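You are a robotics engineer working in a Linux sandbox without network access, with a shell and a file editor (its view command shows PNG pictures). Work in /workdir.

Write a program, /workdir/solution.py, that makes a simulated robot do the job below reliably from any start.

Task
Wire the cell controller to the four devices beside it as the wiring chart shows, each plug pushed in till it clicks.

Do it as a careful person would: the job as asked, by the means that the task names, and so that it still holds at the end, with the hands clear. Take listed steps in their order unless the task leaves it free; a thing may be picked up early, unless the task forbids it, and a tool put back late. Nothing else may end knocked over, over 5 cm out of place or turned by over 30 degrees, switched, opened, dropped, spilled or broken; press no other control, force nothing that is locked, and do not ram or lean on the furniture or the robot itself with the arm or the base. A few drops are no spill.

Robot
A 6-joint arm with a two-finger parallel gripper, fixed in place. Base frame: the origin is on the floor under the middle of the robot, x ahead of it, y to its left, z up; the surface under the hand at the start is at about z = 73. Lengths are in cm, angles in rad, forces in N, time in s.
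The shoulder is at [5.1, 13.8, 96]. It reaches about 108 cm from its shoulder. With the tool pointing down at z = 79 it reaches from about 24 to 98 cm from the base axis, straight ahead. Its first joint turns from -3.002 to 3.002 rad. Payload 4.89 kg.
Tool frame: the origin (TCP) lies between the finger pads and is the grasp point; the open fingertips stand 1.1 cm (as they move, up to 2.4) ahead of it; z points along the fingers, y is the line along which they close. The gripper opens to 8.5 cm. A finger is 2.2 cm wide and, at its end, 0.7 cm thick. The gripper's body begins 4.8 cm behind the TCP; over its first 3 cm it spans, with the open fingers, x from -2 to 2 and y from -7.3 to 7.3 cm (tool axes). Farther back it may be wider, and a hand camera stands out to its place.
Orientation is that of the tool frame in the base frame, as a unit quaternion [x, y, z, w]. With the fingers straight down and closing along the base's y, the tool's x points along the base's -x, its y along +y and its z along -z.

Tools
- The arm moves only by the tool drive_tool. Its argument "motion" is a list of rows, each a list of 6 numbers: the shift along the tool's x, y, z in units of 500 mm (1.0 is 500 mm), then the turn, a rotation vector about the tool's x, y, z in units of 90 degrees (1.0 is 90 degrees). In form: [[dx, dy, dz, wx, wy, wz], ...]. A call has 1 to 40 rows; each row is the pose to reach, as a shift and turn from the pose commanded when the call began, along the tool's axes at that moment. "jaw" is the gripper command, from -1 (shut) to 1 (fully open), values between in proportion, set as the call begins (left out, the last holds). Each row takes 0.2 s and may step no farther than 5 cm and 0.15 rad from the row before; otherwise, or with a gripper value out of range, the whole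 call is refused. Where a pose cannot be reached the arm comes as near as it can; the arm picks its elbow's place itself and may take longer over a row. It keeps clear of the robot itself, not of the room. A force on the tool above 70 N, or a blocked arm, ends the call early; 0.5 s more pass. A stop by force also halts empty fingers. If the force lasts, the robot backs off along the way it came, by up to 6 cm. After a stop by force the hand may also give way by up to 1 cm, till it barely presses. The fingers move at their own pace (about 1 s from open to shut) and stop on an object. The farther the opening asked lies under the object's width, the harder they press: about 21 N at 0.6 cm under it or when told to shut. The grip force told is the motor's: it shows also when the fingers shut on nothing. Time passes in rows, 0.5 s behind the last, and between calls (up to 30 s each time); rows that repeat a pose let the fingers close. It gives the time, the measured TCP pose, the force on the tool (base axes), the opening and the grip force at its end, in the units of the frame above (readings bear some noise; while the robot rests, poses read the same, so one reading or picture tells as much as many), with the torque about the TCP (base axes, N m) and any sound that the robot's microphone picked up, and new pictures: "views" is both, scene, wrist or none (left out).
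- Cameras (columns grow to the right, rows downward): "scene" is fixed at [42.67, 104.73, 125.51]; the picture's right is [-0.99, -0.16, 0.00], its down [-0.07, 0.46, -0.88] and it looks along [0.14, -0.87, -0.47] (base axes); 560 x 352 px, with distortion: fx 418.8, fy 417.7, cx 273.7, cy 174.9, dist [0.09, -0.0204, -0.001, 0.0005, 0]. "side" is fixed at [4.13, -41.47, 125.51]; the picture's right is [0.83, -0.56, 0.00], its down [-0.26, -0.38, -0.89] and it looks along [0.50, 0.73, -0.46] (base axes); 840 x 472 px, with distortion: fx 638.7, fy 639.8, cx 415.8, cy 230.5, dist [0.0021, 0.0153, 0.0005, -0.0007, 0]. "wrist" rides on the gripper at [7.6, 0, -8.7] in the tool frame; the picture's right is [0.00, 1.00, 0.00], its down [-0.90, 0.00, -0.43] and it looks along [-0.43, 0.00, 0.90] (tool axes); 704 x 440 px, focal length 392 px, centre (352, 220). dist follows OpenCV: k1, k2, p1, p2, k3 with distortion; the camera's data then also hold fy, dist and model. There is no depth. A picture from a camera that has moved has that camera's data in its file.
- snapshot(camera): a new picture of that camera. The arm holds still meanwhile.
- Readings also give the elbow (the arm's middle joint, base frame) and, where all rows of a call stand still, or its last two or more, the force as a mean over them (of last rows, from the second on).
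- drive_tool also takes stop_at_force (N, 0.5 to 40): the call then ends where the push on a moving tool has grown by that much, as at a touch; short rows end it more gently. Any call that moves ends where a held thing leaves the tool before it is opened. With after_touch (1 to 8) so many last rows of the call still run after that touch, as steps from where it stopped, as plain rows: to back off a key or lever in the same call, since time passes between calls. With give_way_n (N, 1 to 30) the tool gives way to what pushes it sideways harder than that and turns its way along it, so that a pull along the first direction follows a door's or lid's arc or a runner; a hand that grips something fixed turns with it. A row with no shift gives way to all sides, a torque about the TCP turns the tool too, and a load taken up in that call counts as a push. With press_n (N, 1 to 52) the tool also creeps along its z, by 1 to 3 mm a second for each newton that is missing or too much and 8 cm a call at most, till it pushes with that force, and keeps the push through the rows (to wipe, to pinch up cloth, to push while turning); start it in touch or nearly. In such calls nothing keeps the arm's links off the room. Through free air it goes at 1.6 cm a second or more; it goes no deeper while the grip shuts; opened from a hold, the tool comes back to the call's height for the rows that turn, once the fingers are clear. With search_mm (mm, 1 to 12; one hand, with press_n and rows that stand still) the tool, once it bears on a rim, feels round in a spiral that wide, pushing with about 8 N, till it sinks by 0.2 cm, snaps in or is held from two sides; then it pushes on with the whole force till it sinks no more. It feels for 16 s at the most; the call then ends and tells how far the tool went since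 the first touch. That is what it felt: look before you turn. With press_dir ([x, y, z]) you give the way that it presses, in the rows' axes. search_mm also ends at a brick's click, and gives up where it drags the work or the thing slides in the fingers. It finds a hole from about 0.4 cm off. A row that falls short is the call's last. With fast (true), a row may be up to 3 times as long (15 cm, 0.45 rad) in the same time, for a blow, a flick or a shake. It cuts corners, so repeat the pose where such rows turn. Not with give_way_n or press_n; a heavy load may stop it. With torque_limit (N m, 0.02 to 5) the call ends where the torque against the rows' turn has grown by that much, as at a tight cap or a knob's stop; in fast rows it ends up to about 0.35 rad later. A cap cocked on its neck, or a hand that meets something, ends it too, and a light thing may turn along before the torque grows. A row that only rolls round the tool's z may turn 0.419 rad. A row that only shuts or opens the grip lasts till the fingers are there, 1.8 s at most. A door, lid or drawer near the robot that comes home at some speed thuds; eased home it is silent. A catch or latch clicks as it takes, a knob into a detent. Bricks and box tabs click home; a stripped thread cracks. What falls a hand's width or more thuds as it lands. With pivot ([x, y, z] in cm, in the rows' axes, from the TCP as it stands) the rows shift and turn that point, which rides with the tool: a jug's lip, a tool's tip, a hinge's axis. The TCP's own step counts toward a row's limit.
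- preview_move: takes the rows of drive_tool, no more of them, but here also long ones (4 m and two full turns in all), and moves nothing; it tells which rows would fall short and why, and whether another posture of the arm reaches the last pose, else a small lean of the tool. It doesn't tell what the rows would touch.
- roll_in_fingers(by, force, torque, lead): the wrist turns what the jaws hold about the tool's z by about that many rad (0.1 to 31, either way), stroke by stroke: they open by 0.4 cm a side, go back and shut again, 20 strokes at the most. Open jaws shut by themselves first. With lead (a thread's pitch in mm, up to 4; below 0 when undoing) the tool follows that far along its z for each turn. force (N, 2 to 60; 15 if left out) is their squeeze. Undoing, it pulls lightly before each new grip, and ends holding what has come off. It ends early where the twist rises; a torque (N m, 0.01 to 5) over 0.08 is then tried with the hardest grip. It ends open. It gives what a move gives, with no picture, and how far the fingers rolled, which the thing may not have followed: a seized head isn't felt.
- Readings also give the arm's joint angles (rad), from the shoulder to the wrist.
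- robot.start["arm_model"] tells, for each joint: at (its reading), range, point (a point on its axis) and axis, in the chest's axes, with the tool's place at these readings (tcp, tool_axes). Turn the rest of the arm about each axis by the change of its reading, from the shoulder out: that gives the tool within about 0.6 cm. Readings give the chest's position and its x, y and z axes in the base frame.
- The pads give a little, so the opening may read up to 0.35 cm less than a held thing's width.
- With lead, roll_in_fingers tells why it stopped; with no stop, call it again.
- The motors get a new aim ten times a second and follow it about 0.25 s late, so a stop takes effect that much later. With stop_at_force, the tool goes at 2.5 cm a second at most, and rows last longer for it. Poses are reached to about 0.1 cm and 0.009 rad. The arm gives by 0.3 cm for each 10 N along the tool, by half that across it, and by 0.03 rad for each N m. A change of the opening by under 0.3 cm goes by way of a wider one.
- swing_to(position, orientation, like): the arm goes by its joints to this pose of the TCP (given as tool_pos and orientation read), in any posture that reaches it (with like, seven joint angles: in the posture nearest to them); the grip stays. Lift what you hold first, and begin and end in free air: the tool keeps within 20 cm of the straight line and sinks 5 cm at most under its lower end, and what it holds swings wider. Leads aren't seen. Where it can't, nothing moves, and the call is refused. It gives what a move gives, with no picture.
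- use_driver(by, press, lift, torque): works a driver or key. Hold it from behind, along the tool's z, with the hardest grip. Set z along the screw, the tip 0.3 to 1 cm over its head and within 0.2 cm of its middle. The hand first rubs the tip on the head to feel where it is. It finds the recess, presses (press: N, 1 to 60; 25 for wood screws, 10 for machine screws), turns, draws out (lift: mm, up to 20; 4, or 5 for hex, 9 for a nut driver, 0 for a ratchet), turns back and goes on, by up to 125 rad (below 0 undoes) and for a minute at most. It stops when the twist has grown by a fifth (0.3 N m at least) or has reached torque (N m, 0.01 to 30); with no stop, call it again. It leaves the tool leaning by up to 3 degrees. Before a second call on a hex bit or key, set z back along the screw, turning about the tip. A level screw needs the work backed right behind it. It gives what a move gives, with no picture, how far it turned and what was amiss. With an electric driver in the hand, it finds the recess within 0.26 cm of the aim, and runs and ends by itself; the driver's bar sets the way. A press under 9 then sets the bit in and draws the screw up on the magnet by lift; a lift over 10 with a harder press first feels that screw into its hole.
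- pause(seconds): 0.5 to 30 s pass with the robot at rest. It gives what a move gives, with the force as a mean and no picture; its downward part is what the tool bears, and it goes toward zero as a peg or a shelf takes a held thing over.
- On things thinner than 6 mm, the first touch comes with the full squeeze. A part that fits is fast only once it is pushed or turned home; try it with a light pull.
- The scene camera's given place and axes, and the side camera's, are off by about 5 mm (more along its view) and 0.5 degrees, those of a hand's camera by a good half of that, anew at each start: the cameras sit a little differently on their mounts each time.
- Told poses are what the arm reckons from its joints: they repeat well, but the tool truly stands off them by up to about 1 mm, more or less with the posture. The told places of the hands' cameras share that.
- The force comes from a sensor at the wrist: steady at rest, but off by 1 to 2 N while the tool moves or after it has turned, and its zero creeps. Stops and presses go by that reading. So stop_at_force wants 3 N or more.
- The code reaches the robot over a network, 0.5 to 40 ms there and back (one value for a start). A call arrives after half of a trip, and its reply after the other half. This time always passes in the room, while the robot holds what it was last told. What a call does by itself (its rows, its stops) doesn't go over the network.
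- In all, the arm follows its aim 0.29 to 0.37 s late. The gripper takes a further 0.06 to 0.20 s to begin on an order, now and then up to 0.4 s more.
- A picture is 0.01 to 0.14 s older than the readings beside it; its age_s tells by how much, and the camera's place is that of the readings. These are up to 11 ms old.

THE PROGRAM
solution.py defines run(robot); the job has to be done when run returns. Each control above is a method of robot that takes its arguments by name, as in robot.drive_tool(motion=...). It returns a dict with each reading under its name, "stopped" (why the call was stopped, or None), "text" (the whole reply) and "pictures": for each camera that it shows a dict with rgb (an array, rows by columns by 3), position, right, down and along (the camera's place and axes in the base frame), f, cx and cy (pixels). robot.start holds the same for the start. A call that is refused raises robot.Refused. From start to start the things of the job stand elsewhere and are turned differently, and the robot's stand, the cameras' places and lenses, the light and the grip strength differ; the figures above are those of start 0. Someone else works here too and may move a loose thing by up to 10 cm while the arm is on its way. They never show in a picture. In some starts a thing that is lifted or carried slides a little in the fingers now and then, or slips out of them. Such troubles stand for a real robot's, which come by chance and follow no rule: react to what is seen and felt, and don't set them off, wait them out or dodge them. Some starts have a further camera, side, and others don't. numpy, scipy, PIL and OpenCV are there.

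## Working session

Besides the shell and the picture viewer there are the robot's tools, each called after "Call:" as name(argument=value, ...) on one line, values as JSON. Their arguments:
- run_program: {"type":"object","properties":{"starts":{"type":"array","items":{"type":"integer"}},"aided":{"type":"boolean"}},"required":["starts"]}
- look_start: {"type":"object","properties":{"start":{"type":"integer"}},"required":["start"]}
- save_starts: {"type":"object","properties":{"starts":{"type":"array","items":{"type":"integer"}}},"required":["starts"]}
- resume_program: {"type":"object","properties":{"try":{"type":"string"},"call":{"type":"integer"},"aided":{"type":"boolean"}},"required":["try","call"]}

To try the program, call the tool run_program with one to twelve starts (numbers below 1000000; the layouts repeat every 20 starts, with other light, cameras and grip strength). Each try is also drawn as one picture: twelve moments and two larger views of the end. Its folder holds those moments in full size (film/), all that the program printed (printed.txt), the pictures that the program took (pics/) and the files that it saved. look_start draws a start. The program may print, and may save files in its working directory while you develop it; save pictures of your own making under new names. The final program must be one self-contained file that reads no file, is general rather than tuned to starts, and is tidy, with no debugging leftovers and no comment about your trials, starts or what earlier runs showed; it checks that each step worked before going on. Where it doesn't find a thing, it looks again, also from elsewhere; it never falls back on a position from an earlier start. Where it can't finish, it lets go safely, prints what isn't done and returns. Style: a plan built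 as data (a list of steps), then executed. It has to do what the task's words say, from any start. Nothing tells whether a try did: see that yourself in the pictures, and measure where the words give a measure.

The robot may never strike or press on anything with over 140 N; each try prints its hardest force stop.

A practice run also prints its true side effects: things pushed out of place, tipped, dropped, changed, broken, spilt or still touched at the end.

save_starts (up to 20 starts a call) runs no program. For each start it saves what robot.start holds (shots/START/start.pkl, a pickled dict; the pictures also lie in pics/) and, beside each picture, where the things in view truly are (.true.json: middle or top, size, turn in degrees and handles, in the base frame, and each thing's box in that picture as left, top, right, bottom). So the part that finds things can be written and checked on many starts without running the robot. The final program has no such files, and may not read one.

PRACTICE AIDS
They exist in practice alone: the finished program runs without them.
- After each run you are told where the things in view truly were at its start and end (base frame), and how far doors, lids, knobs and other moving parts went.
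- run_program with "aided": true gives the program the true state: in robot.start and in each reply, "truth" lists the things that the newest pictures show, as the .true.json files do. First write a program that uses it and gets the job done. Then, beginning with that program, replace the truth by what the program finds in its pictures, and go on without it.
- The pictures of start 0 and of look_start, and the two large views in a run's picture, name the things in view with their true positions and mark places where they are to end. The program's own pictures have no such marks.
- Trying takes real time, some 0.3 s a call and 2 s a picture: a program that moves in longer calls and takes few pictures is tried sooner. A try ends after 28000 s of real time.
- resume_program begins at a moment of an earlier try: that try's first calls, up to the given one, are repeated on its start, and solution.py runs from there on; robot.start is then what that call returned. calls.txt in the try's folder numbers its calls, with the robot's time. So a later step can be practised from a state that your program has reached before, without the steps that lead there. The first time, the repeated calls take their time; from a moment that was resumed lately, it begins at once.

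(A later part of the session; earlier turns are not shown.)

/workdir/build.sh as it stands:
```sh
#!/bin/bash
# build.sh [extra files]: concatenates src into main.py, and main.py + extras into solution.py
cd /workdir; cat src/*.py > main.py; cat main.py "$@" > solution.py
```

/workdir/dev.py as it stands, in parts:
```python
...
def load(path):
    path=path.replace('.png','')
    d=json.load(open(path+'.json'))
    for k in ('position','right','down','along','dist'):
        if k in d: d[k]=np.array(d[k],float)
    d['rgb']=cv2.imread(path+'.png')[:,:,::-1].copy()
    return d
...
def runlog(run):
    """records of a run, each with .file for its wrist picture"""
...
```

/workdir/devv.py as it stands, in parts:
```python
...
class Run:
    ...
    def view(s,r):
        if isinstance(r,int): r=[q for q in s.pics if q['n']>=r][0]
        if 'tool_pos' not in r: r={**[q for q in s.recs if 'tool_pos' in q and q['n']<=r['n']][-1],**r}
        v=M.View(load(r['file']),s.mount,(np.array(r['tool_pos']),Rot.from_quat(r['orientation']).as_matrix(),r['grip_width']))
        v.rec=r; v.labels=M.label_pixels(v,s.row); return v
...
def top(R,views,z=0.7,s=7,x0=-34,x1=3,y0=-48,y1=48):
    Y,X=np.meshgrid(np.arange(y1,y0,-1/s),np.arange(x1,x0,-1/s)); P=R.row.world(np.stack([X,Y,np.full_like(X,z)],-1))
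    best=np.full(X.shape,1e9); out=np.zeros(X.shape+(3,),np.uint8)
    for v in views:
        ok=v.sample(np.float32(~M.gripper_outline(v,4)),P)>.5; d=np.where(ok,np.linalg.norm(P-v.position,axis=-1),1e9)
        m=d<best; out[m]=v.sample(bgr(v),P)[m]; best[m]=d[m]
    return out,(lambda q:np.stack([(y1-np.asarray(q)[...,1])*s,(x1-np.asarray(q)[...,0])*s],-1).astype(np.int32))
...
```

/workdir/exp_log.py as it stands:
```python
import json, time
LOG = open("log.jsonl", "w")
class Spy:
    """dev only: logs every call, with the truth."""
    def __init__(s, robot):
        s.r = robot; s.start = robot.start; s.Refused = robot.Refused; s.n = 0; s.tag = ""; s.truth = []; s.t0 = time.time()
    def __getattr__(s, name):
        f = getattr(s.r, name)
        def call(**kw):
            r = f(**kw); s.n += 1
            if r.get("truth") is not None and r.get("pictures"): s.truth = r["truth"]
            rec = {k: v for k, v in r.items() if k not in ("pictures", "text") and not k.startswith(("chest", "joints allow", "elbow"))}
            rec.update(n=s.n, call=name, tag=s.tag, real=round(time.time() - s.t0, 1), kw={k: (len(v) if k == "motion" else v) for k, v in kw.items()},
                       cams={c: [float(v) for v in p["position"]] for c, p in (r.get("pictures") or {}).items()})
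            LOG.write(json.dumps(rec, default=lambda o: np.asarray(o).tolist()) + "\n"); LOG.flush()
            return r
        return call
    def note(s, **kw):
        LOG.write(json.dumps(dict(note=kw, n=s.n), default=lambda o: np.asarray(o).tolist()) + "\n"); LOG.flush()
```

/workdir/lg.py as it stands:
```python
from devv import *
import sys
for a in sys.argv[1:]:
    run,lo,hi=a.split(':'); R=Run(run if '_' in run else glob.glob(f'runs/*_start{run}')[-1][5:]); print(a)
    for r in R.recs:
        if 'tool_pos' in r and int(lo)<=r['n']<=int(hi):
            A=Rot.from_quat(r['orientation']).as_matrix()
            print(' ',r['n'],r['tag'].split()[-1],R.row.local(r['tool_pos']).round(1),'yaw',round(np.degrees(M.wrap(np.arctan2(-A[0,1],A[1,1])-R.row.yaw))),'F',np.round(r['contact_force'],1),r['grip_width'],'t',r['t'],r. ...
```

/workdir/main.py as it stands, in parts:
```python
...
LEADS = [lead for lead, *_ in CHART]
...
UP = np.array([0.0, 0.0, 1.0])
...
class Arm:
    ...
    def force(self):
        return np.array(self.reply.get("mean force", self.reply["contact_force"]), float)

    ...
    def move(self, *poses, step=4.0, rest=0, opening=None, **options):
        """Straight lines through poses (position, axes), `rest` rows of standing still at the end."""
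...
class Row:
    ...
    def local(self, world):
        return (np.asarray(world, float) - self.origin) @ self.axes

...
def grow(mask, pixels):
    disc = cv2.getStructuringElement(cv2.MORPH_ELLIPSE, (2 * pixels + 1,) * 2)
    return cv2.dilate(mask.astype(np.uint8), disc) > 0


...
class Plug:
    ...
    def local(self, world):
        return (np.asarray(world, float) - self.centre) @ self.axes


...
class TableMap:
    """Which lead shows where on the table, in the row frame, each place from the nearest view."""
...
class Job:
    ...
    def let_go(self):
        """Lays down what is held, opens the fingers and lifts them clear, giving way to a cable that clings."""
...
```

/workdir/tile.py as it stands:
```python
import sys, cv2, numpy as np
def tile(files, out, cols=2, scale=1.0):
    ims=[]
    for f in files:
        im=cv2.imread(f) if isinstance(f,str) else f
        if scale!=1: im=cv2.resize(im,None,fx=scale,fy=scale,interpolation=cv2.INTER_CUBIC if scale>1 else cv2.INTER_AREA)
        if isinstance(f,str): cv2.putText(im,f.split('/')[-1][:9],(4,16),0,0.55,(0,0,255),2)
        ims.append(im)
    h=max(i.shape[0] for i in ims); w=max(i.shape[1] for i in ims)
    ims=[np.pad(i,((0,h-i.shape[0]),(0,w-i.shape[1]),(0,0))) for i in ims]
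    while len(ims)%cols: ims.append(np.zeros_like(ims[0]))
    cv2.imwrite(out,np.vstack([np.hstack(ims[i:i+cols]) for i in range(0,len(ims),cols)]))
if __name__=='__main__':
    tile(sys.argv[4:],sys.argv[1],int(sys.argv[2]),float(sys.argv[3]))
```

```bash
cd /workdir && cat lays.py film.py devv.py && python lays.py 62,68,71,75
```

```text
from devv import *
import sys,glob
ims=[]
for s in sys.argv[1].split(','):
    R=Run(glob.glob(f'runs/01[12]_start{s}')[0][5:])
    im,_=top(R,[R.view(q) for q in R.pics if q['tag'] in('low','scan')],z=0.3,s=9,x0=-36,x1=1,y0=-46,y1=42)
    cv2.putText(im,s,(4,325),0,.7,(255,255,255),2); ims.append(im)
tile(ims,'v/a.png',2)
from devv import *
import sys
# film.py RUN lo hi | RUN n,n,.. [y0 y1]: top views of the scans
run=sys.argv[1]; R=Run(run); groups=[]; prev=False
for q in R.pics:
    s=q['tag'].endswith('scan')
    if s and not prev: groups.append([])
    if s: groups[-1].append(q)
    prev=s
a=sys.argv[2:]
if ',' in a[0]: groups=[next(g for g in groups if g[0]['n']>=int(n)) for n in a[0].split(',')]; a=a[1:]
else: groups=[g for g in groups if int(a[0])<=g[0]['n']<=int(a[1])][:12]; a=a[2:]
y0,y1=map(int,a) if a else (-48,48); ims=[]; S=7 if y1-y0>70 else 9
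for g in groups:
    im,_=top(R,[R.view(q) for q in g[:8]],s=S,x0=-36,x1=1,y0=y0,y1=y1)
    cv2.putText(im,str(g[0]['n']),(4,36*S),0,.6,(255,255,255),2); ims.append(im)
tile(ims,'v/a.png',max(2,1600//ims[0].shape[1])); print([g[0]['n'] for g in groups])
from dev import *
from tile import tile
import main as M
from scipy.spatial.transform import Rotation as Rot
class Run:
    def __init__(s,name):
        s.recs=runlog(name); n=[r for r in s.recs if 'note' in r and 'row' in r['note']][0]['note']
        s.row=M.Row(np.array(n['row'][0]),n['row'][1],n['row'][2]); s.mount=np.array(n['mount'])
        s.pics=[r for r in s.recs if 'file' in r]
    def view(s,r):
        if isinstance(r,int): r=[q for q in s.pics if q['n']>=r][0]
        if 'tool_pos' not in r: r={**[q for q in s.recs if 'tool_pos' in q and q['n']<=r['n']][-1],**r}
        v=M.View(load(r['file']),s.mount,(np.array(r['tool_pos']),Rot.from_quat(r['orientation']).as_matrix(),r['grip_width']))
        v.rec=r; v.labels=M.label_pixels(v,s.row); return v
PAL=np.array([(255,120,40),(40,220,40),(30,30,255),(20,140,255),(0,0,0),(200,40,150),(30,240,255),(128,128,128),(255,255,255)],np.uint8)
def bgr(v): return v.rgb[:,:,::-1].copy()
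def truths(r,lead):
    T=r.get('truth') or []; T=T['things'] if isinstance(T,dict) else T; out=[]
    for t in T:
        if t['name']==lead+' plug':
            yaw=M.deg(t.get('yaw',0)+90); out.append((np.array(t['centre'])+M.heading(yaw)*(0.45-M.TIP[M.KIND[lead]]/2),yaw,t))
    return out
def draw(im,v,p,col=(255,255,255)):
    for s in M.plug_solids(p.lead):
        cv2.polylines(im,[cv2.convexHull((v.project(p.world(s))*8).astype(np.int32))],True,col,1,cv2.LINE_AA,3)
def top(R,views,z=0.7,s=7,x0=-34,x1=3,y0=-48,y1=48):
    Y,X=np.meshgrid(np.arange(y1,y0,-1/s),np.arange(x1,x0,-1/s)); P=R.row.world(np.stack([X,Y,np.full_like(X,z)],-1))
    best=np.full(X.shape,1e9); out=np.zeros(X.shape+(3,),np.uint8)
    for v in views:
        ok=v.sample(np.float32(~M.gripper_outline(v,4)),P)>.5; d=np.where(ok,np.linalg.norm(P-v.position,axis=-1),1e9)
        m=d<best; out[m]=v.sample(bgr(v),P)[m]; best[m]=d[m]
    return out,(lambda q:np.stack([(y1-np.asarray(q)[...,1])*s,(x1-np.asarray(q)[...,0])*s],-1).astype(np.int32))
def P(d): return M.Plug(d['lead'],np.array(d['centre']),np.array(d['axes']))
def cases(runs,pat='',only=None):
    """(name,R,note,plug,close views,overview views) for each grip"""
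    import re
    for run in runs:
        R=Run(run)
        for r in R.recs:
            g=r.get('note',{})
            if 'grip' in g and re.search(pat,g['grip']['use']) and (only is None or f"{run[9:]}:{r['n']}" in only):
                pics=[q for q in R.pics if q['n']<=r['n']]; k=len(pics)-3; j=k
                while j>0 and pics[j-1]['tag'].endswith('scan'): j-=1
                yield f"{run[9:]}:{r['n']}",R,g,P(g['plug']),[R.view(q) for q in pics[k:]],(lambda R=R,s=pics[j:k][-4:]:[R.view(q) for q in s]),r['n']
def show_grip(v,p,g,text,S=300):
    im=bgr(v); draw(im,v,p); A=M.hand(g['yaw'],g['tilt']); tip=np.array(g['tip']); L=np.array(g.get('landing',np.zeros(3)))
    for t,o,col in ((tip+L,0 if L[2] else g['opening'],(255,255,0)),(tip,g['opening'],(255,0,255))):
        for s in (-1,1):
            q=t+np.array([[a,s*(o/2+b),0] for a,b in ((-1.1,0),(1.1,0),(1.1,.75),(-1.1,.75))])@A.T
            cv2.polylines(im,[v.project(q).astype(np.int32)],True,col,1,cv2.LINE_AA)
    cv2.arrowedLine(im,*[tuple(v.project(x).astype(int).tolist()) for x in (tip,tip+np.array(g['draw']))],(255,0,255),1,cv2.LINE_AA)
    c=v.project(p.centre).astype(int); x0=np.clip(c[0]-120,0,464); y0=np.clip(c[1]-140,0,200); im=cv2.resize(im[y0:y0+240,x0:x0+240],(S,S))
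    for c,w in (((255,255,255),3),((0,0,0),1)): cv2.putText(im,text,(3,S-8),0,.48,c,w)
    return im
```

View /workdir/v/a.png

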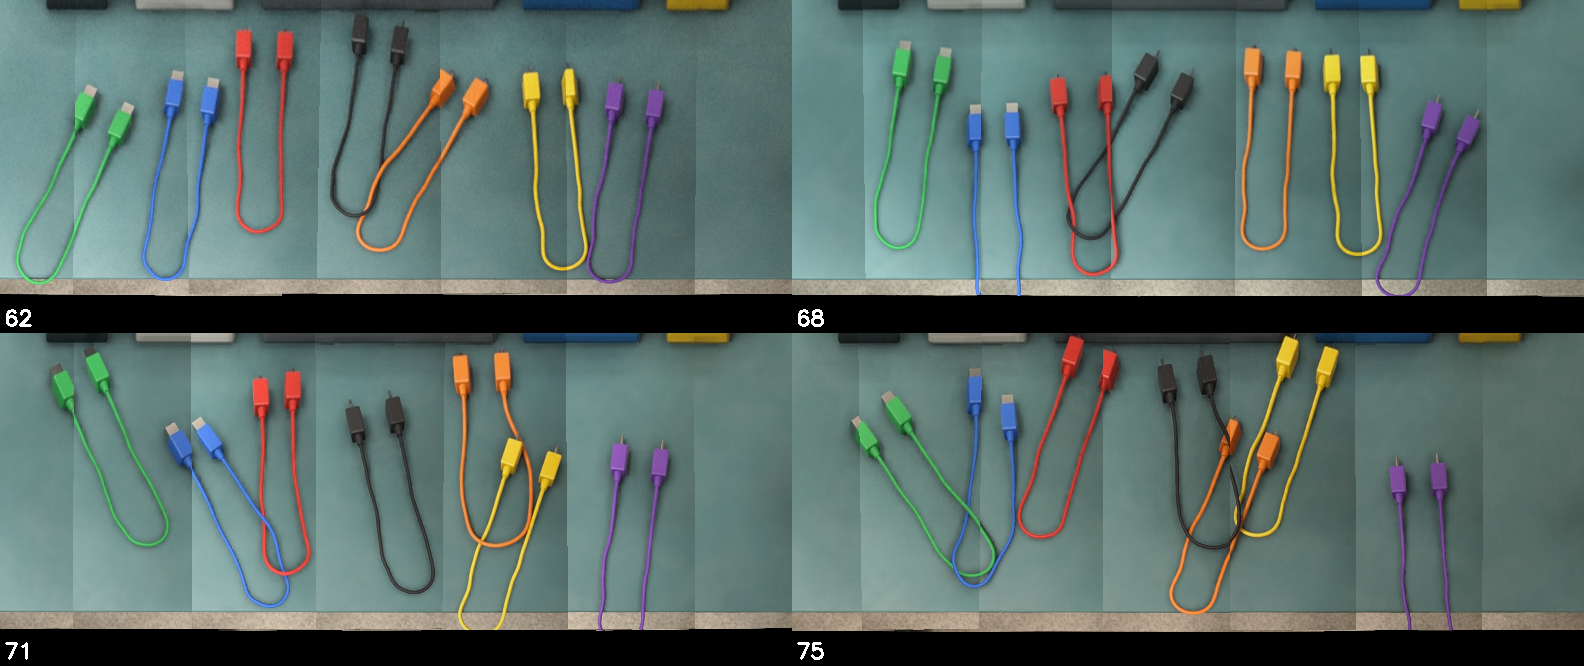

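```bash
cd /workdir && ./build.sh && cat t_bur.py t_v4.py tile.py; cat > t_on.py <<'EOF'
from devv import *
import sys,pickle,os
from scipy.ndimage import distance_transform_edt as edt
def tables(starts):
    for s in starts:
        f=f'v/tab{s}.pkl'
        if not os.path.exists(f):
            R=Run(glob.glob(f'runs/01[12]_start{s}')[0][5:]); V=[R.view(q) for q in R.pics if q['tag'] in('low','scan')][:4]
            T=M.TableMap(V,R.row); im,_=top(R,V,z=0.3,s=10,x0=-38,x1=1,y0=-56,y1=48)
            pickle.dump((T.masks,T.table,im),open(f,'wb'))
        yield (s,*pickle.load(open(f,'rb')))
if __name__=='__main__':
    for t in tables([s for s in range(60,80) if s not in (64,74)]): print(t[0],end=' ')
    R=Run('012_start70'); print([(q['tag'],q['n']) for q in R.pics])
EOF
python t_on.py
```

```text
from devv import *
import sys,time
from multiprocessing import Pool
def f(s):
    R=Run(glob.glob(f'runs/01[12]_start{s}')[0][5:]); V=[R.view(q) for q in R.pics if q['tag']=='scan']
    if len(sys.argv)>1: V+=[R.view(q) for q in R.pics if q['tag']=='low']
    t=time.time(); T=M.TableMap(V,R.row); B={a:T.lying_on(a) for a in M.LEADS}
    im=np.full(T.table.shape+(3,),128,np.uint8); im[T.table]=255
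    for k,l in enumerate(M.LEADS): im[T.masks[l]]=PAL[k]
    return im[::-1,::-1][:,50:900],f"{s} {time.time()-t:.0f}s "+' '.join(f"{b[:3]}/{a[:3]}={B[a][b]}" for a in M.LEADS for b in B[a] if B[a][b])
with Pool(2) as p: o=p.map(f,[60,61,62,63,65,66,67,68,69,70,71,72,73,75,76,77,78,79])
print('\n'.join(x[1] for x in o)); tile([o[i][0] for i in (0,2,5,7,9,13)],'v/a.png',2)
from devv import *
import pickle,time,sys
from multiprocessing import Pool
st=pickle.load(open(glob.glob('shots/*/start.pkl')[0],'rb'))
class Fake: start=st
def job(R,views):
    j=M.Job(Fake()); j.row=R.row; j.sweep=lambda *a:views; j.scan(); return j
def f(s):
    R=Run(glob.glob(f'runs/01[12]_start{s}')[0][5:]); t=time.time(); j=job(R,[R.view(q) for q in R.pics if q['tag']=='scan']); t1=time.time(); P=j.make_plan()
    return f"{s} {len(j.loose)} {t1-t:.0f}s {time.time()-t1:.1f}s "+' '.join(p.lead[:3]+('' if p.action=='connect' else ':'+p.action) for p in P[:-1:2])+' | '+' '.join(f"{b[:3]}/{a[:3]}={v:.1f}" for a in j.burden for b,v in j.burden[a].items() if v>.15)
if __name__=='__main__':
    with Pool(2) as p: print('\n'.join(p.map(f,[60,61,62,63,65,66,67,68,69,70,71,72,73,75,76,77,78,79])))
import sys, cv2, numpy as np
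def tile(files, out, cols=2, scale=1.0):
    ims=[]
    for f in files:
        im=cv2.imread(f) if isinstance(f,str) else f
        if scale!=1: im=cv2.resize(im,None,fx=scale,fy=scale,interpolation=cv2.INTER_CUBIC if scale>1 else cv2.INTER_AREA)
        if isinstance(f,str): cv2.putText(im,f.split('/')[-1][:9],(4,16),0,0.55,(0,0,255),2)
        ims.append(im)
    h=max(i.shape[0] for i in ims); w=max(i.shape[1] for i in ims)
    ims=[np.pad(i,((0,h-i.shape[0]),(0,w-i.shape[1]),(0,0))) for i in ims]
    while len(ims)%cols: ims.append(np.zeros_like(ims[0]))
    cv2.imwrite(out,np.vstack([np.hstack(ims[i:i+cols]) for i in range(0,len(ims),cols)]))
if __name__=='__main__':
    tile(sys.argv[4:],sys.argv[1],int(sys.argv[2]),float(sys.argv[3]))
60 61 62 63 65 66 67 68 69 70 71 72 73 75 76 77 78 79 [('', 1), ('', 2), ('', 3), ('', 4), ('', 5), ('', 6), ('', 7), ('scan', 8), ('scan', 9), ('scan', 10), ('scan', 11), ('low', 12), ('low', 13), ('low', 14), ('low', 15), ('low', 16), ('low', 17), ('low', 18)]
```

```bash
cd /workdir && cat > t_on2.py <<'EOF'
from t_on import *
import itertools
from scipy.spatial import KDTree
def lying_on(masks,table,lead):
    count,parts,stats,_=cv2.connectedComponentsWithStats(np.uint8(masks[lead]))
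    pieces=[np.argwhere(parts==k) for k in range(1,count) if stats[k,4]>10]
    out=[]
    for a,b in itertools.combinations(pieces,2):
        d,k=KDTree(a).query(b); j=d.argmin()
        if d[j]>35: continue
        gap=tuple(np.round(np.linspace(a[k[j]],b[j],int(d[j])+1)).astype(int).T)
        if table[gap].sum()>2: continue
        c={o:masks[o][gap].sum() for o in M.LEADS if o!=lead}
        o=max(c,key=c.get); m=(a[k[j]]+b[j])//2
        if c[o]<2:
            if lead!='black' and d[j]>3 and M.grow(masks['black'],7)[gap].any(): o='black'
            else: continue
        out.append((o,m,c[o],d[j]))
    return out
ims=[]
for s,masks,table,im in tables([int(x) for x in sys.argv[1].split(',')]):
    T=M.TableMap.__new__(M.TableMap); T.masks,T.table=masks,table; txt=[]
    for l in M.LEADS:
        for o,m,c,d in lying_on(masks,table,l):
            p=(im.shape[1]-1-m[1],im.shape[0]-1-m[0]); cv2.circle(im,p,13,PAL[M.LEADS.index(o)].tolist(),2); txt.append(f"{o[:3]}/{l[:3]}:{c},{d:.0f}")
    print(s,' '.join(txt),'| old',' '.join(f"{b[:3]}/{a[:3]}={v:.1f}" for a in M.LEADS for b,v in T.lying_on(a).items() if v>0 and a!=b))
    cv2.putText(im,str(s),(64,335),0,.7,(255,255,255),2); ims.append(im[:340,60:880])
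tile(ims,'v/a.png',2)
EOF
python t_on2.py 60,61,62,63,65,68,69,70 && cp v/a.png v/b.png && python t_on2.py 71,72,73,75,76,77,78,79
```

```text
60 bla/ora:0,7 ora/bla:4,10 | old bla/ora=1.0 ora/bla=1.0 blu/pur=1.0
61 red/blu:4,9 blu/red:3,6 | old red/blu=1.0 blu/red=0.6
62 bla/ora:2,5 | old bla/ora=1.0
63 bla/red:0,6 bla/red:16,26 bla/red:0,7 | old bla/red=1.0 bla/ora=0.2 ora/bla=1.0
65 blu/red:4,8 | old gre/blu=1.0 blu/gre=1.0 blu/red=1.0 ora/yel=0.5
68 bla/red:0,6 red/bla:7,15 red/bla:9,34 red/bla:8,14 red/bla:9,20 | old bla/red=0.9 red/bla=1.0
69 red/blu:4,10 yel/pur:4,10 | old red/blu=1.0 blu/red=1.0 yel/pur=1.0 pur/yel=0.9
70 yel/ora:2,4 yel/ora:8,25 ora/bla:3,10 ora/bla:4,13 ora/yel:4,10 ora/yel:5,21 ora/yel:7,32 ora/yel:3,12 ora/yel:7,24 ora/yel:2,14 | old ora/bla=1.0
71 blu/red:3,8 ora/yel:5,6 | old red/blu=1.0 blu/red=1.0 yel/ora=1.0 ora/yel=1.0
72 yel/pur:3,9 yel/pur:4,9 yel/pur:4,11 yel/pur:4,9 | old yel/pur=1.0 pur/yel=1.0
73 gre/blu:2,3 blu/gre:4,6 yel/pur:5,9 pur/yel:2,10 pur/yel:3,7 pur/yel:4,9 | old gre/blu=0.1 blu/gre=1.0 pur/yel=1.0
75 gre/blu:2,4 blu/gre:5,6 bla/ora:2,19 bla/ora:0,5 bla/ora:0,4 yel/bla:6,13 bla/yel:0,5 ora/yel:2,7 | old gre/blu=1.0 blu/gre=1.0 bla/ora=1.0 yel/ora=1.0 ora/bla=1.0 yel/bla=1.0 ora/yel=1.0 bla/yel=1.0
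76 bla/red:0,6 red/bla:7,16 | old bla/red=1.0 red/bla=0.1 ora/yel=0.9
77 yel/ora:5,6 yel/ora:6,7 | old yel/ora=1.0 yel/pur=1.0 pur/yel=1.0
78 yel/ora:4,6 ora/yel:4,5 | old yel/ora=1.0 ora/yel=1.0
79  | old 
```

View /workdir/v/b.png

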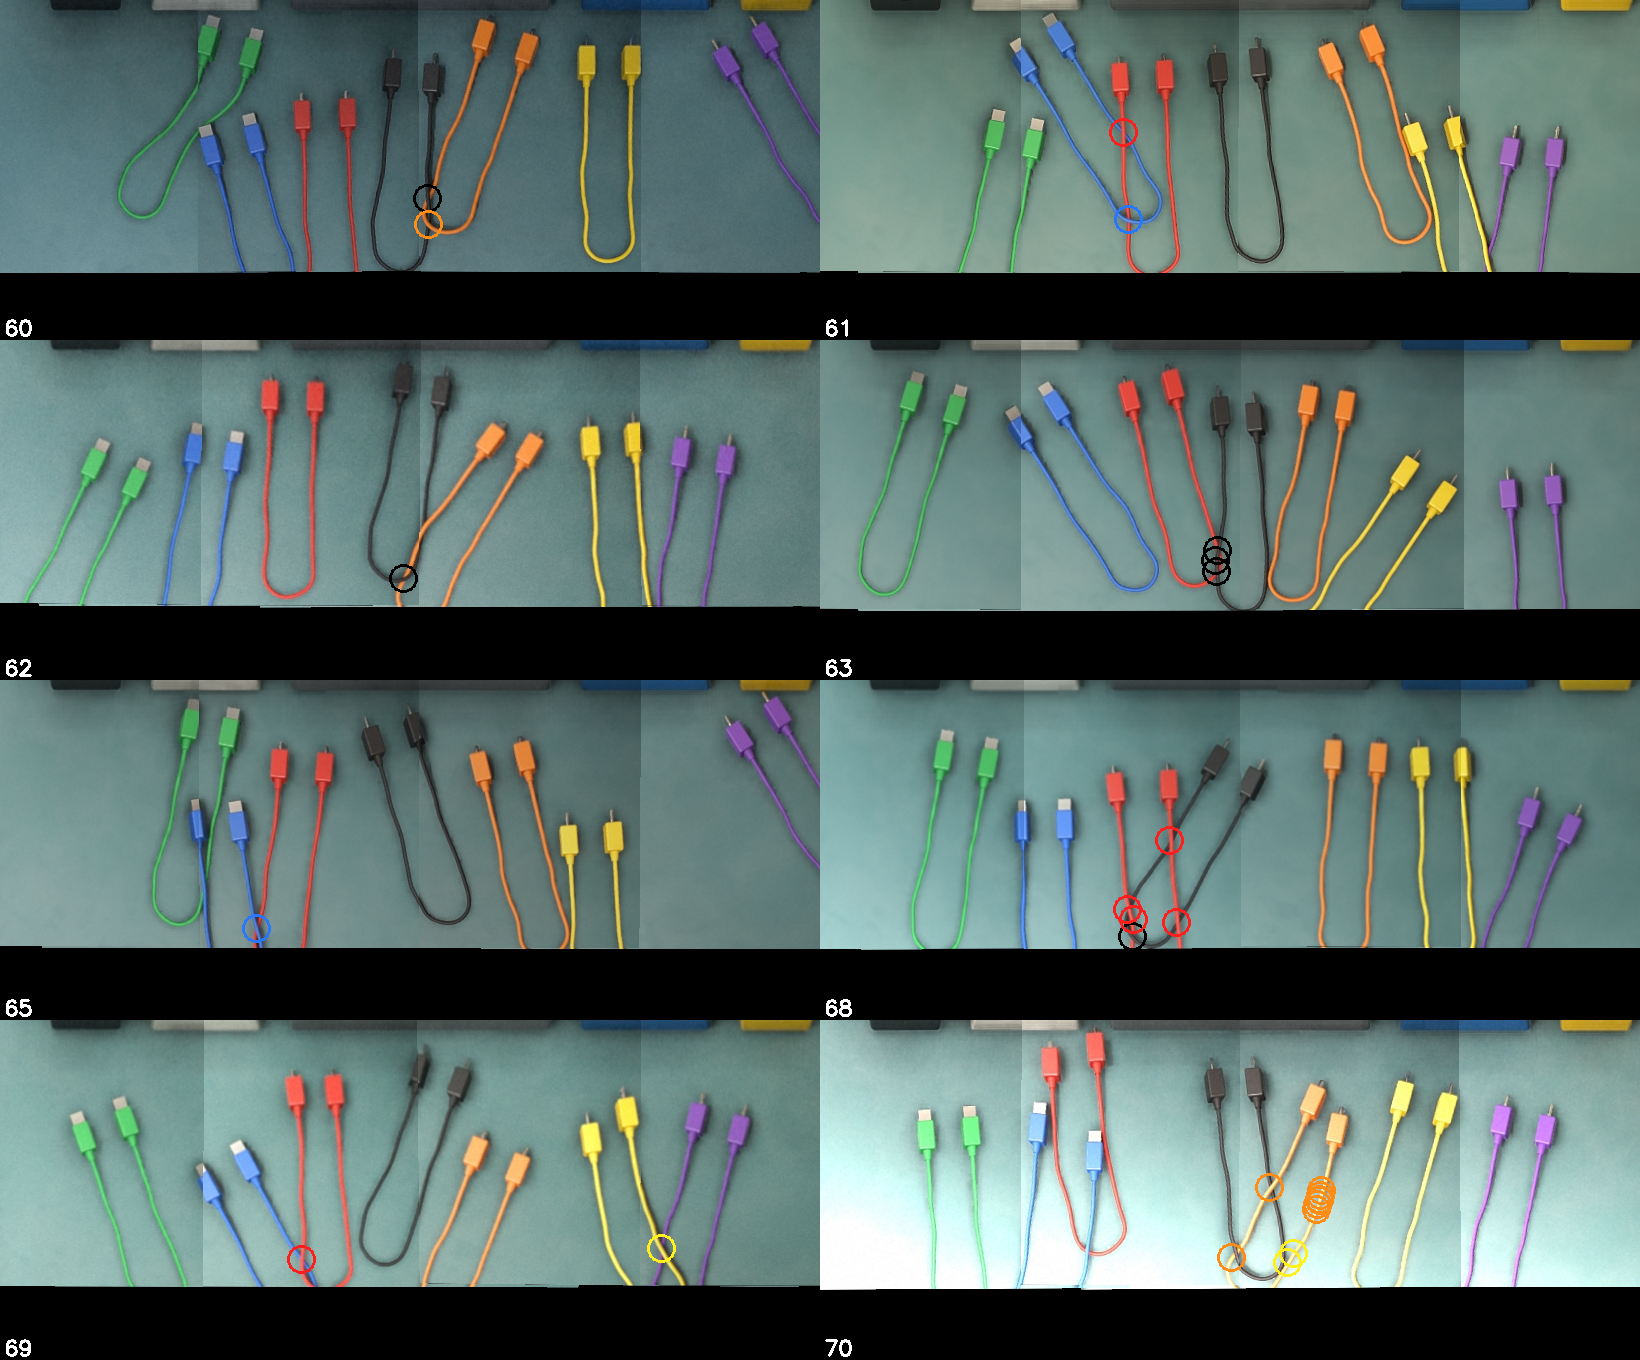

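View /workdir/v/a.png

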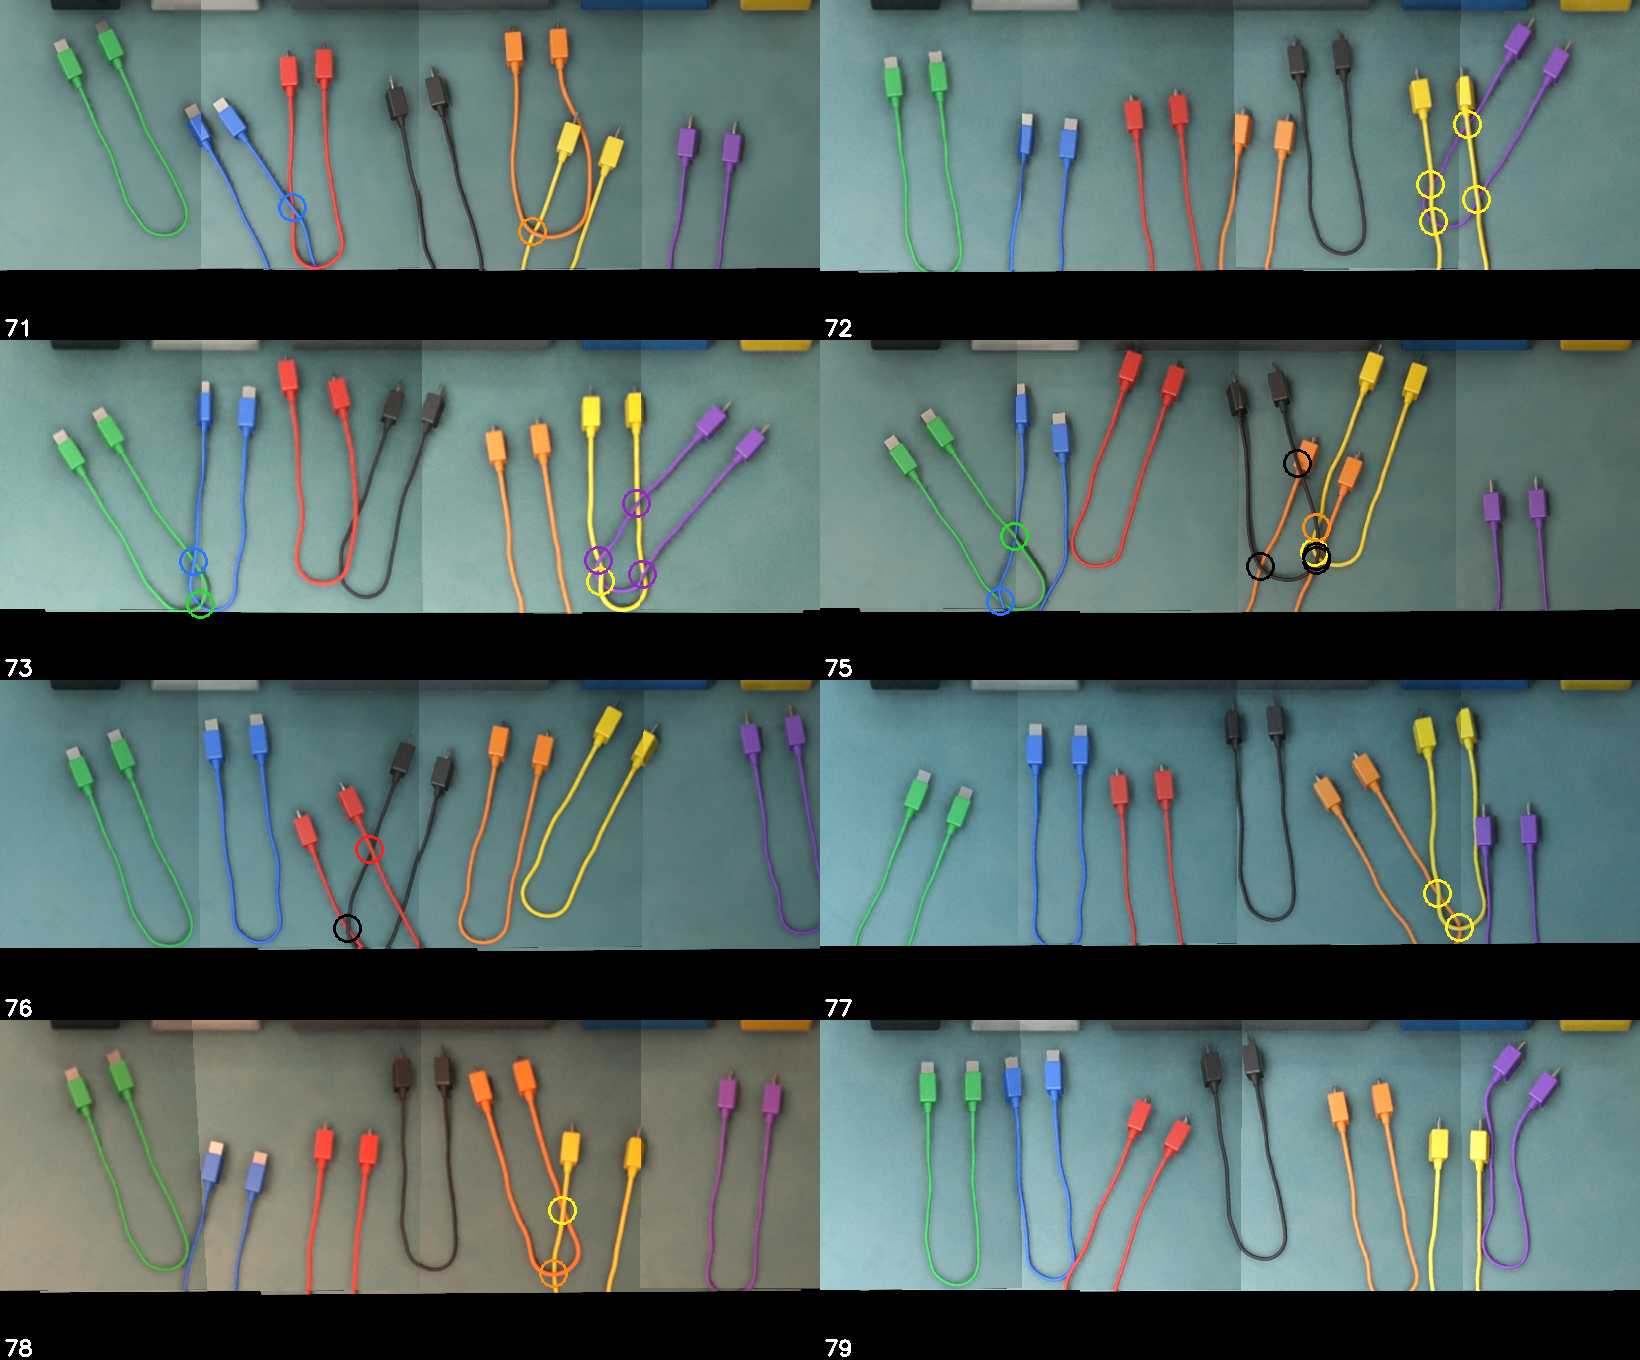

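```bash
cd /workdir && cat wid.py; python - <<'EOF'
from devv import *
for run in sorted(glob.glob('runs/009*')+glob.glob('runs/010*')+glob.glob('runs/014*')):
    recs=runlog(run[5:]); out=[]
    for i,r in enumerate(recs):
        if r.get('tag','').split()[-1:]==['enter'] and 'grip_width' in r:
            l=r['tag'].split()[0]
            if r['grip_width']<1.5 and (not out or out[-1][0]!=l or r['n']-out[-1][1]>25): out.append((l,r['n'],r['grip_width']))
    print(run[5:],out)
EOF
```

```text
from devv import *
import sys
for run in sys.argv[1:]:
  for d in sorted(glob.glob(f'runs/{run}*')):
    R=Run(d[5:]); o=[]; w=None; feel=0
    for r in R.recs:
        if 'grip_width' in r: w=r['grip_width']
        n=r.get('note',{})
        if 'held' in n: o.append(f"{n['held']['lead'][:3]}{'' if w>1.53 and w<1.65 else f'({w})'}")
        if 'lift' in n: o.append('F')
        if 'trouble' in n: o.append('!')
        if 'search_mm' in r.get('kw',{}): o.append('s')
    print(d[5:],' '.join(o))
009_start22 []
009_start23 []
009_start26 []
009_start27 [('black', 215, 1.4)]
009_start28 []
009_start30 []
009_start31 []
009_start35 []
010_start40 []
010_start41 []
010_start42 []
010_start43 []
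010_start44 []
010_start46 []
010_start47 []
010_start48 []
010_start50 []
010_start55 []
014_start80 []
014_start81 []
014_start82 []
014_start84 []
014_start88 []
014_start91 [('blue', 129, 1.4), ('blue', 200, 1.4), ('blue', 228, 1.4), ('blue', 568, 1.4), ('blue', 595, 1.4), ('blue', 663, 1.4), ('blue', 690, 1.4), ('blue', 717, 1.4), ('blue', 744, 1.4)]
014_start94 []
014_start95 [('purple', 504, 1.4), ('blue', 566, 1.4)]
```

View /workdir/start0/pics/000_side.png

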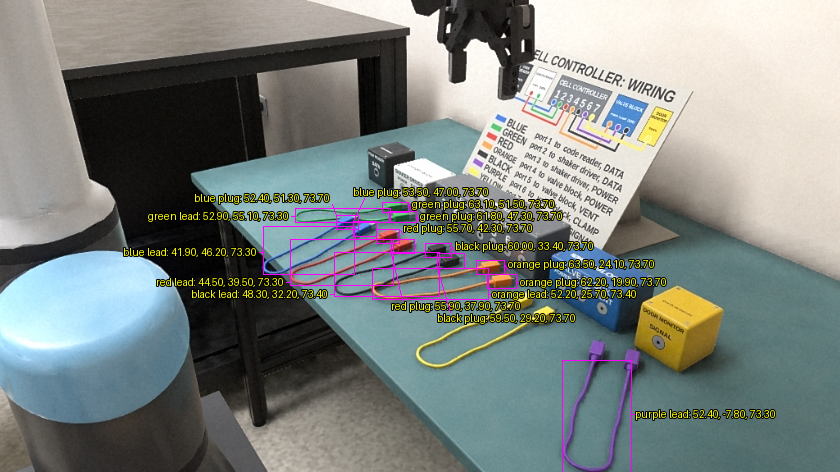

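```bash
cd /workdir && sed -n 1,14p runs/014_start91/steps.txt; python lg.py 91:112:130 | cut -c1-150;  grep -n "blue" runs/014_start95/steps.txt | tail -12; python lg.py 95:555:567 | cut -c1-150
```

```text
14 red POWER -6.6,13.1,0.7 4 m0.99 wire t14 L[0. 0. 0.] c0.0 
36 red 3 -4.4,9.4,0.7 -22 m0.99 wire t14 L[0. 0. 0.] c0.0 
59 green 2 -4.0,31.0,0.7 25 m0.99 wire t14 L[0. 0. 0.] c0.0 
82 green DATA -6.4,33.1,0.7 58 m0.99 wire t14 L[0. 0. 0.] c0.0 pinned
102 free blue
   at [-24.5  12.4   0. ] yaw -34 c1.5 L[0. 0. 0.] -> [-32.  34.] from [-12.  27.  25.]
111 ! the blue lead is caught
120 blue DATA -21.5,13.9,0.7 -96 m0.98 wire t26 L[0. 0. 0.] c1.8 
136 ! the blue plug did not click into code reader DATA
149 blue DATA -23.4,19.3,0.7 -0 m0.99 wire t14 L[0. 0. 0.] c0.0 pinned
169 search blue
175 unplug blue
191 blue 1 -10.4,32.8,0.7 -19 m0.97 wire t14 L[0. 0. 0.] c0.0 
205 ! the blue plug did not click into controller 1
44:557 blue 1 -22.0,32.4,0.7 19 m0.97 wire t14 L[0. 0. 0.] c0.0 
45:571 ! the blue plug did not click into controller 1
46:584 blue 1 -18.1,34.3,0.7 9 m0.97 wire t14 L[0. 0. 0.] c0.0 pinned
47:604 search blue
48:610 unplug blue
49:626 blue DATA -15.7,13.0,0.7 -41 m0.98 wire t26 L[0.  0.4 1. ] c3.7 pinned
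50:650 search blue
51:656 unplug blue
52:672 blue 1 -6.1,33.3,0.7 2 m0.99 wire t14 L[0. 0. 0.] c0.0 pinned
53:692 search blue
54:698 unplug blue
55:714 blue DATA -15.7,12.9,0.7 -41 m0.99 wire t26 L[-1.2  0.4  1. ] c4.9 pinned
95:555:567Traceback (most recent call last):
  File "/workdir/lg.py", line 4, in <module>
    run,lo,hi=a.split(':'); R=Run(run if '_' in run else glob.glob(f'runs/*_start{run}')[-1][5:]); print(a)
                              ~~~^^^^^^^^^^^^^^^^^^^^^^^^^^^^^^^^^^^^^^^^^^^^^^^^^^^^^^^^^^^^^^^^
  File "/workdir/devv.py", line 7, in __init__
    s.recs=runlog(name); n=[r for r in s.recs if 'note' in r and 'row' in r['note']][0]['note']
                           ~~~~~~~~~~~~~~~~~~~~~~~~~~~~~~~~~~~~~~~~~~~~~~~~~~~~~~~~~^^^
IndexError: list index out of range
```

```bash
cd /workdir && python lg.py 014_start91:186:200 014_start95:555:566 | cut -c1-150; python - <<'EOF'
from devv import *
for run,n in (('014_start91',200),('014_start95',566),('014_start91',129)):
    R=Run(run); print([(r['n'],list(r['note'])[0]) for r in R.recs if 'note' in r and n-20<r['n']<=n])
EOF
```

```text
014_start91:186:200
  186 scan [-21.6  11.   27.9] yaw 0 F [ 0.1  0.  -0.7] 8.53 t 497.0   8
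  187 scan [-21.6 -11.   27.9] yaw 0 F [ 0.2  0.2 -0.5] 8.53 t 499.4   8
  188 scan [-21.5 -33.   27.9] yaw 0 F [-0.3  0.2 -0.5] 8.53 t 501.8   8
  189 inspect [-12.5  42.   15.5] yaw 0 F [ 0.2 -0.4 -0.8] 8.53 t 509.3   22
  190 inspect [-17.5  33.9  16.9] yaw 0 F [0.  0.6 0. ] 8.53 t 511.1   5
  191 inspect [-10.6  26.   15.1] yaw 0 F [ 0.  -0.1 -1. ] 8.53 t 512.9   5
  192 take [-12.4  33.5   7.7] yaw -19 F [-0.4  0.4 -0.2] 2.77 t 516.8   8
  193 take [-12.1  33.2   6.1] yaw -19 F [-0.2  0.7 -0.3] 2.77 t 518.1   1
  194 take [-11.3  33.1   2.8] yaw -19 F [ 0.  -0.3 -0.4] 2.77 t 520.4   5
  195 take [-11.3  33.1   2.8] yaw -19 F [-0.1 -0.5 -0.2] 1.76 t 522.1   3
  196 take [-11.3  33.1   2.8] yaw -19 F [ 0.  -0.4 -0.2] 1.4 t 523.6   2
  197 carry [-11.3  33.    8. ] yaw -19 F [ 0.  -0.3 -0.7] 1.4 t 526.4   3
  198 carry [-8.9 10.2  8.1] yaw 0 F [-0.4  0.4  0.2] 1.4 t 536.3   12
  199 connect [-4.9 10.2  4.9] yaw 0 F [-0.3  0.1  0.7] 1.4 t 538.0   5
  200 enter [-4.1 10.1  4.9] yaw 0 F [-0.7  0.4  0.1] 1.4 t 539.4   4
014_start95:555:566
  555 inspect [-16.9  40.7  15.1] yaw 0 F [ 0.8 -3.9 -0.2] 8.51 t 1446.9   21
  556 inspect [-23.8  32.6  16.9] yaw 0 F [ 2.4 -3.   0.8] 8.51 t 1448.7   5
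  557 inspect [-16.9  24.6  15.2] yaw 0 F [ 1.2 -2.5  0.1] 8.51 t 1450.5   5
  558 take [-23.9  31.7   7.6] yaw 19 F [ 1.4 -2.4  1.3] 2.72 t 1455.1   8
  559 take [-23.6  31.8   6.2] yaw 19 F [ 1.3 -2.9  1.7] 2.72 t 1456.4   1
  560 take [-22.8  32.1   2.7] yaw 19 F [0.3 0.4 0.4] 2.72 t 1458.6   5
  561 take [-22.8  32.1   2.7] yaw 19 F [0.  0.6 0.2] 1.71 t 1460.1   3
  562 take [-22.8  32.1   2.7] yaw 19 F [0.3 0.5 0.3] 1.4 t 1461.5   2
  563 carry [-22.8  32.1   8.1] yaw 19 F [-0.9 -0.2 -0.7] 1.4 t 1464.3   3
  564 carry [-9.  10.1  8.2] yaw 0 F [ 0.4  0.2 -0.3] 1.4 t 1475.3   13
  565 connect [-4.9 10.2  5.1] yaw 0 F [ 0.7 -0.6  0.1] 1.4 t 1477.0   5
  566 enter [-4.1 10.2  5. ] yaw 0 F [ 0.6 -0.9 -0.3] 1.4 t 1478.4   4
[(188, 'loose'), (191, 'grip'), (196, 'held')]
[(548, 'trouble'), (554, 'loose'), (557, 'grip'), (562, 'held')]
[(111, 'trouble'), (117, 'loose'), (120, 'grip'), (125, 'held')]
```

```bash
cd /workdir && cat > e_roll.py <<'EOF'
def go(job, info):
    arm, row = job.arm, job.row; arm.asked = 0
    def tell(t): print(t, row.local(arm.position).round(1), arm.force.round(1), arm.opening, arm.heard); arm.move(rest=2, views="wrist")
    tell("start")
    for side in (1, -1):
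        p, axes = arm.aim, arm.aim_axes; s = side * axes[:, 1]
        arm.move(opening=2.6, rest=2)
        arm.move((p + 0.85 * UP, axes), (p + 0.85 * UP + 0.6 * s, axes), (p + 1.35 * UP + 2.3 * s, axes), step=0.4, rest=2)
        tell("tipped")
        arm.move((p + 3 * UP + 1.5 * s, axes), opening=4.5, rest=2); tell("above")
        arm.move((p + 1.3 * s - 0.1 * UP, axes), step=1, stop_at_force=5); arm.move(opening=0, rest=4); tell("regrip")
        if arm.opening > 1.5: break
    job.let_go()
EOF
python mkres.py e_roll.py 014_start91:196 014_start95:562 014_start91:125 && python -c "import solution" && rm -f log.jsonl && echo ok
```

```text
ok
```

Call:
resume_program(try="014_start91", call=196)

```text
start 91: the program ran to its end; ended at 557 s after 19 calls; force stops 0; side effects: none; picture: runs/021_start91/film.png
truly, at the start (base frame, cm): blue lead middle [54.9, 40.4, 73.4]; blue plug middle [64.5, 47.7, 73.7], turned -60.0 degrees; blue plug middle [65.2, 44.2, 73.7], turned -55.0 degrees; green lead middle [61.4, 53.8, 73.3]; green plug middle [70.8, 60.6, 73.7], turned -65.0 degrees; green plug middle [72.7, 56.6, 73.7], turned -65.0 degrees; red lead middle [59.0, 36.3, 73.4]; red plug middle [69.9, 38.6, 73.7], turned -87.0 degrees; red plug middle [70.7, 35.2, 73.7], turned -89.0 degrees; orange lead middle [61.5, 12.6, 73.4]; orange plug middle [72.4, 16.1, 73.7], turned -86.0 degrees; orange plug middle [72.7, 11.7, 73.7], turned -86.0 degrees; black lead middle [56.6, 23.2, 73.3]; black plug middle [67.2, 28.0, 73.7], turned -77.0 degrees; black plug middle [68.2, 23.8, 73.7], turned -77.0 degrees; purple lead middle [51.5, -2.1, 73.3]
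truly, at the end (base frame, cm): blue lead middle [49.3, 55.8, 68.3]; blue plug middle [45.8, 53.8, 51.8], turned 8.0 degrees; blue plug middle [63.7, 58.9, 73.8], turned 54.0 degrees; green lead middle [64.2, 38.6, 74.6]; green plug middle [75.3, 44.8, 75.9], turned -90.0 degrees; green plug middle [75.3, 32.3, 75.8], turned -90.0 degrees; red lead middle [64.9, 39.1, 75.1]; red plug middle [75.0, 49.1, 75.9], turned -88.0 degrees; red plug middle [75.1, 28.9, 75.8], turned -91.0 degrees; orange lead middle [61.5, 12.6, 73.4]; orange plug middle [72.4, 16.1, 73.7], turned -86.0 degrees; orange plug middle [72.7, 11.7, 73.7], turned -86.0 degrees; black lead middle [56.6, 23.2, 73.3]; black plug middle [67.2, 28.0, 73.7], turned -77.0 degrees; black plug middle [68.2, 23.8, 73.7], turned -77.0 degrees; purple lead middle [51.5, -2.1, 73.3]
start [-11.3  33.    2.7] [ 0.   0.2 -0.1] 1.4 
tipped [-10.5  35.2   4. ] [-0.2 -0.1 -0.3] 2.59    
above [-10.8  34.4   5.7] [-0.1 -0.  -0.7] 4.46      
regrip [-10.8  34.3   2.6] [-0.1  0.1  0.2] 1.4         
tipped [-11.6  32.1   3.9] [-0.2  0.1  0.1] 2.59            
above [-11.3  32.9   5.7] [-0.1 -0.1 -0.1] 4.46              
regrip [-11.2  33.1   2.6] [ 0.  -0.3  1.9] 1.44                 
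END real 24 calls 19 {}
```

Call:
resume_program(try="014_start91", call=125)

```text
start 91: the program ran to its end; ended at 363 s after 19 calls; force stops 0; side effects: none; picture: runs/022_start91/film.png
truly, at the start (base frame, cm): blue lead middle [54.9, 40.4, 73.4]; blue plug middle [64.5, 47.7, 73.7], turned -60.0 degrees; blue plug middle [65.2, 44.2, 73.7], turned -55.0 degrees; green lead middle [61.4, 53.8, 73.3]; green plug middle [70.8, 60.6, 73.7], turned -65.0 degrees; green plug middle [72.7, 56.6, 73.7], turned -65.0 degrees; red lead middle [59.0, 36.3, 73.4]; red plug middle [69.9, 38.6, 73.7], turned -87.0 degrees; red plug middle [70.7, 35.2, 73.7], turned -89.0 degrees; orange lead middle [61.5, 12.6, 73.4]; orange plug middle [72.4, 16.1, 73.7], turned -86.0 degrees; orange plug middle [72.7, 11.7, 73.7], turned -86.0 degrees; black lead middle [56.6, 23.2, 73.3]; black plug middle [67.2, 28.0, 73.7], turned -77.0 degrees; black plug middle [68.2, 23.8, 73.7], turned -77.0 degrees; purple lead middle [51.5, -2.1, 73.3]
truly, at the end (base frame, cm): blue lead middle [48.8, 41.6, 67.6]; blue plug middle [47.0, 40.7, 50.7], turned 9.0 degrees; blue plug middle [54.8, 38.0, 73.8], turned 147.0 degrees; green lead middle [64.2, 38.1, 74.5]; green plug middle [75.3, 44.8, 75.8], turned -89.0 degrees; green plug middle [75.3, 32.3, 75.8], turned -90.0 degrees; red lead middle [64.3, 38.0, 74.2]; red plug middle [74.2, 47.6, 73.8], turned -73.0 degrees; red plug middle [75.1, 29.0, 75.8], turned -92.0 degrees; orange lead middle [61.5, 12.6, 73.4]; orange plug middle [72.4, 16.1, 73.7], turned -86.0 degrees; orange plug middle [72.7, 11.7, 73.7], turned -86.0 degrees; black lead middle [56.6, 23.2, 73.3]; black plug middle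 [67.2, 28.0, 73.7], turned -77.0 degrees; black plug middle [68.2, 23.8, 73.7], turned -77.0 degrees; purple lead middle [51.5, -2.1, 73.3]
start [-21.3  16.    2.9] [-0.  -0.1  0.1] 1.4 
tipped [-19.   15.8   4.2] [ 0.  -0.4 -0.4] 2.59    
above [-19.8  15.9   5.9] [ 0.  -0.3 -0.4] 4.46      
regrip [-19.7  16.    3.1] [4.7 2.1 5.9] 1.48         
tipped [-22.6  15.9   3.7] [-0.1  0.1  0.5] 2.63            pop
above [-21.5  16.1   5.8] [-0.2 -0.2  0.5] 4.57            pop  
regrip [-21.2  15.9   2.6] [0.1 0.  0.6] 1.4            pop     
END real 38 calls 19 {}
```

```bash
cd /workdir && ls runs/021_start91/pics runs/022_start91/pics | head -30; python - <<'EOF'
import glob,cv2
from tile import tile
ims=[cv2.imread(f)[170:440,220:490] for r in ('021','022') for f in sorted(glob.glob(f'runs/{r}_start91/pics/*wrist.png'))[-7:]]
tile(ims,'v/a.png',7,0.9)
EOF
```

```text
runs/021_start91/pics:
241_wrist.json
241_wrist.png
244_wrist.json
244_wrist.png
246_wrist.json
246_wrist.png
249_wrist.json
249_wrist.png
252_wrist.json
252_wrist.png
254_wrist.json
254_wrist.png
258_wrist.json
258_wrist.png

runs/022_start91/pics:
162_wrist.json
162_wrist.png
166_wrist.json
166_wrist.png
168_wrist.json
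168_wrist.png
171_wrist.json
171_wrist.png
175_wrist.json
175_wrist.png
177_wrist.json
177_wrist.png
180_wrist.json
```

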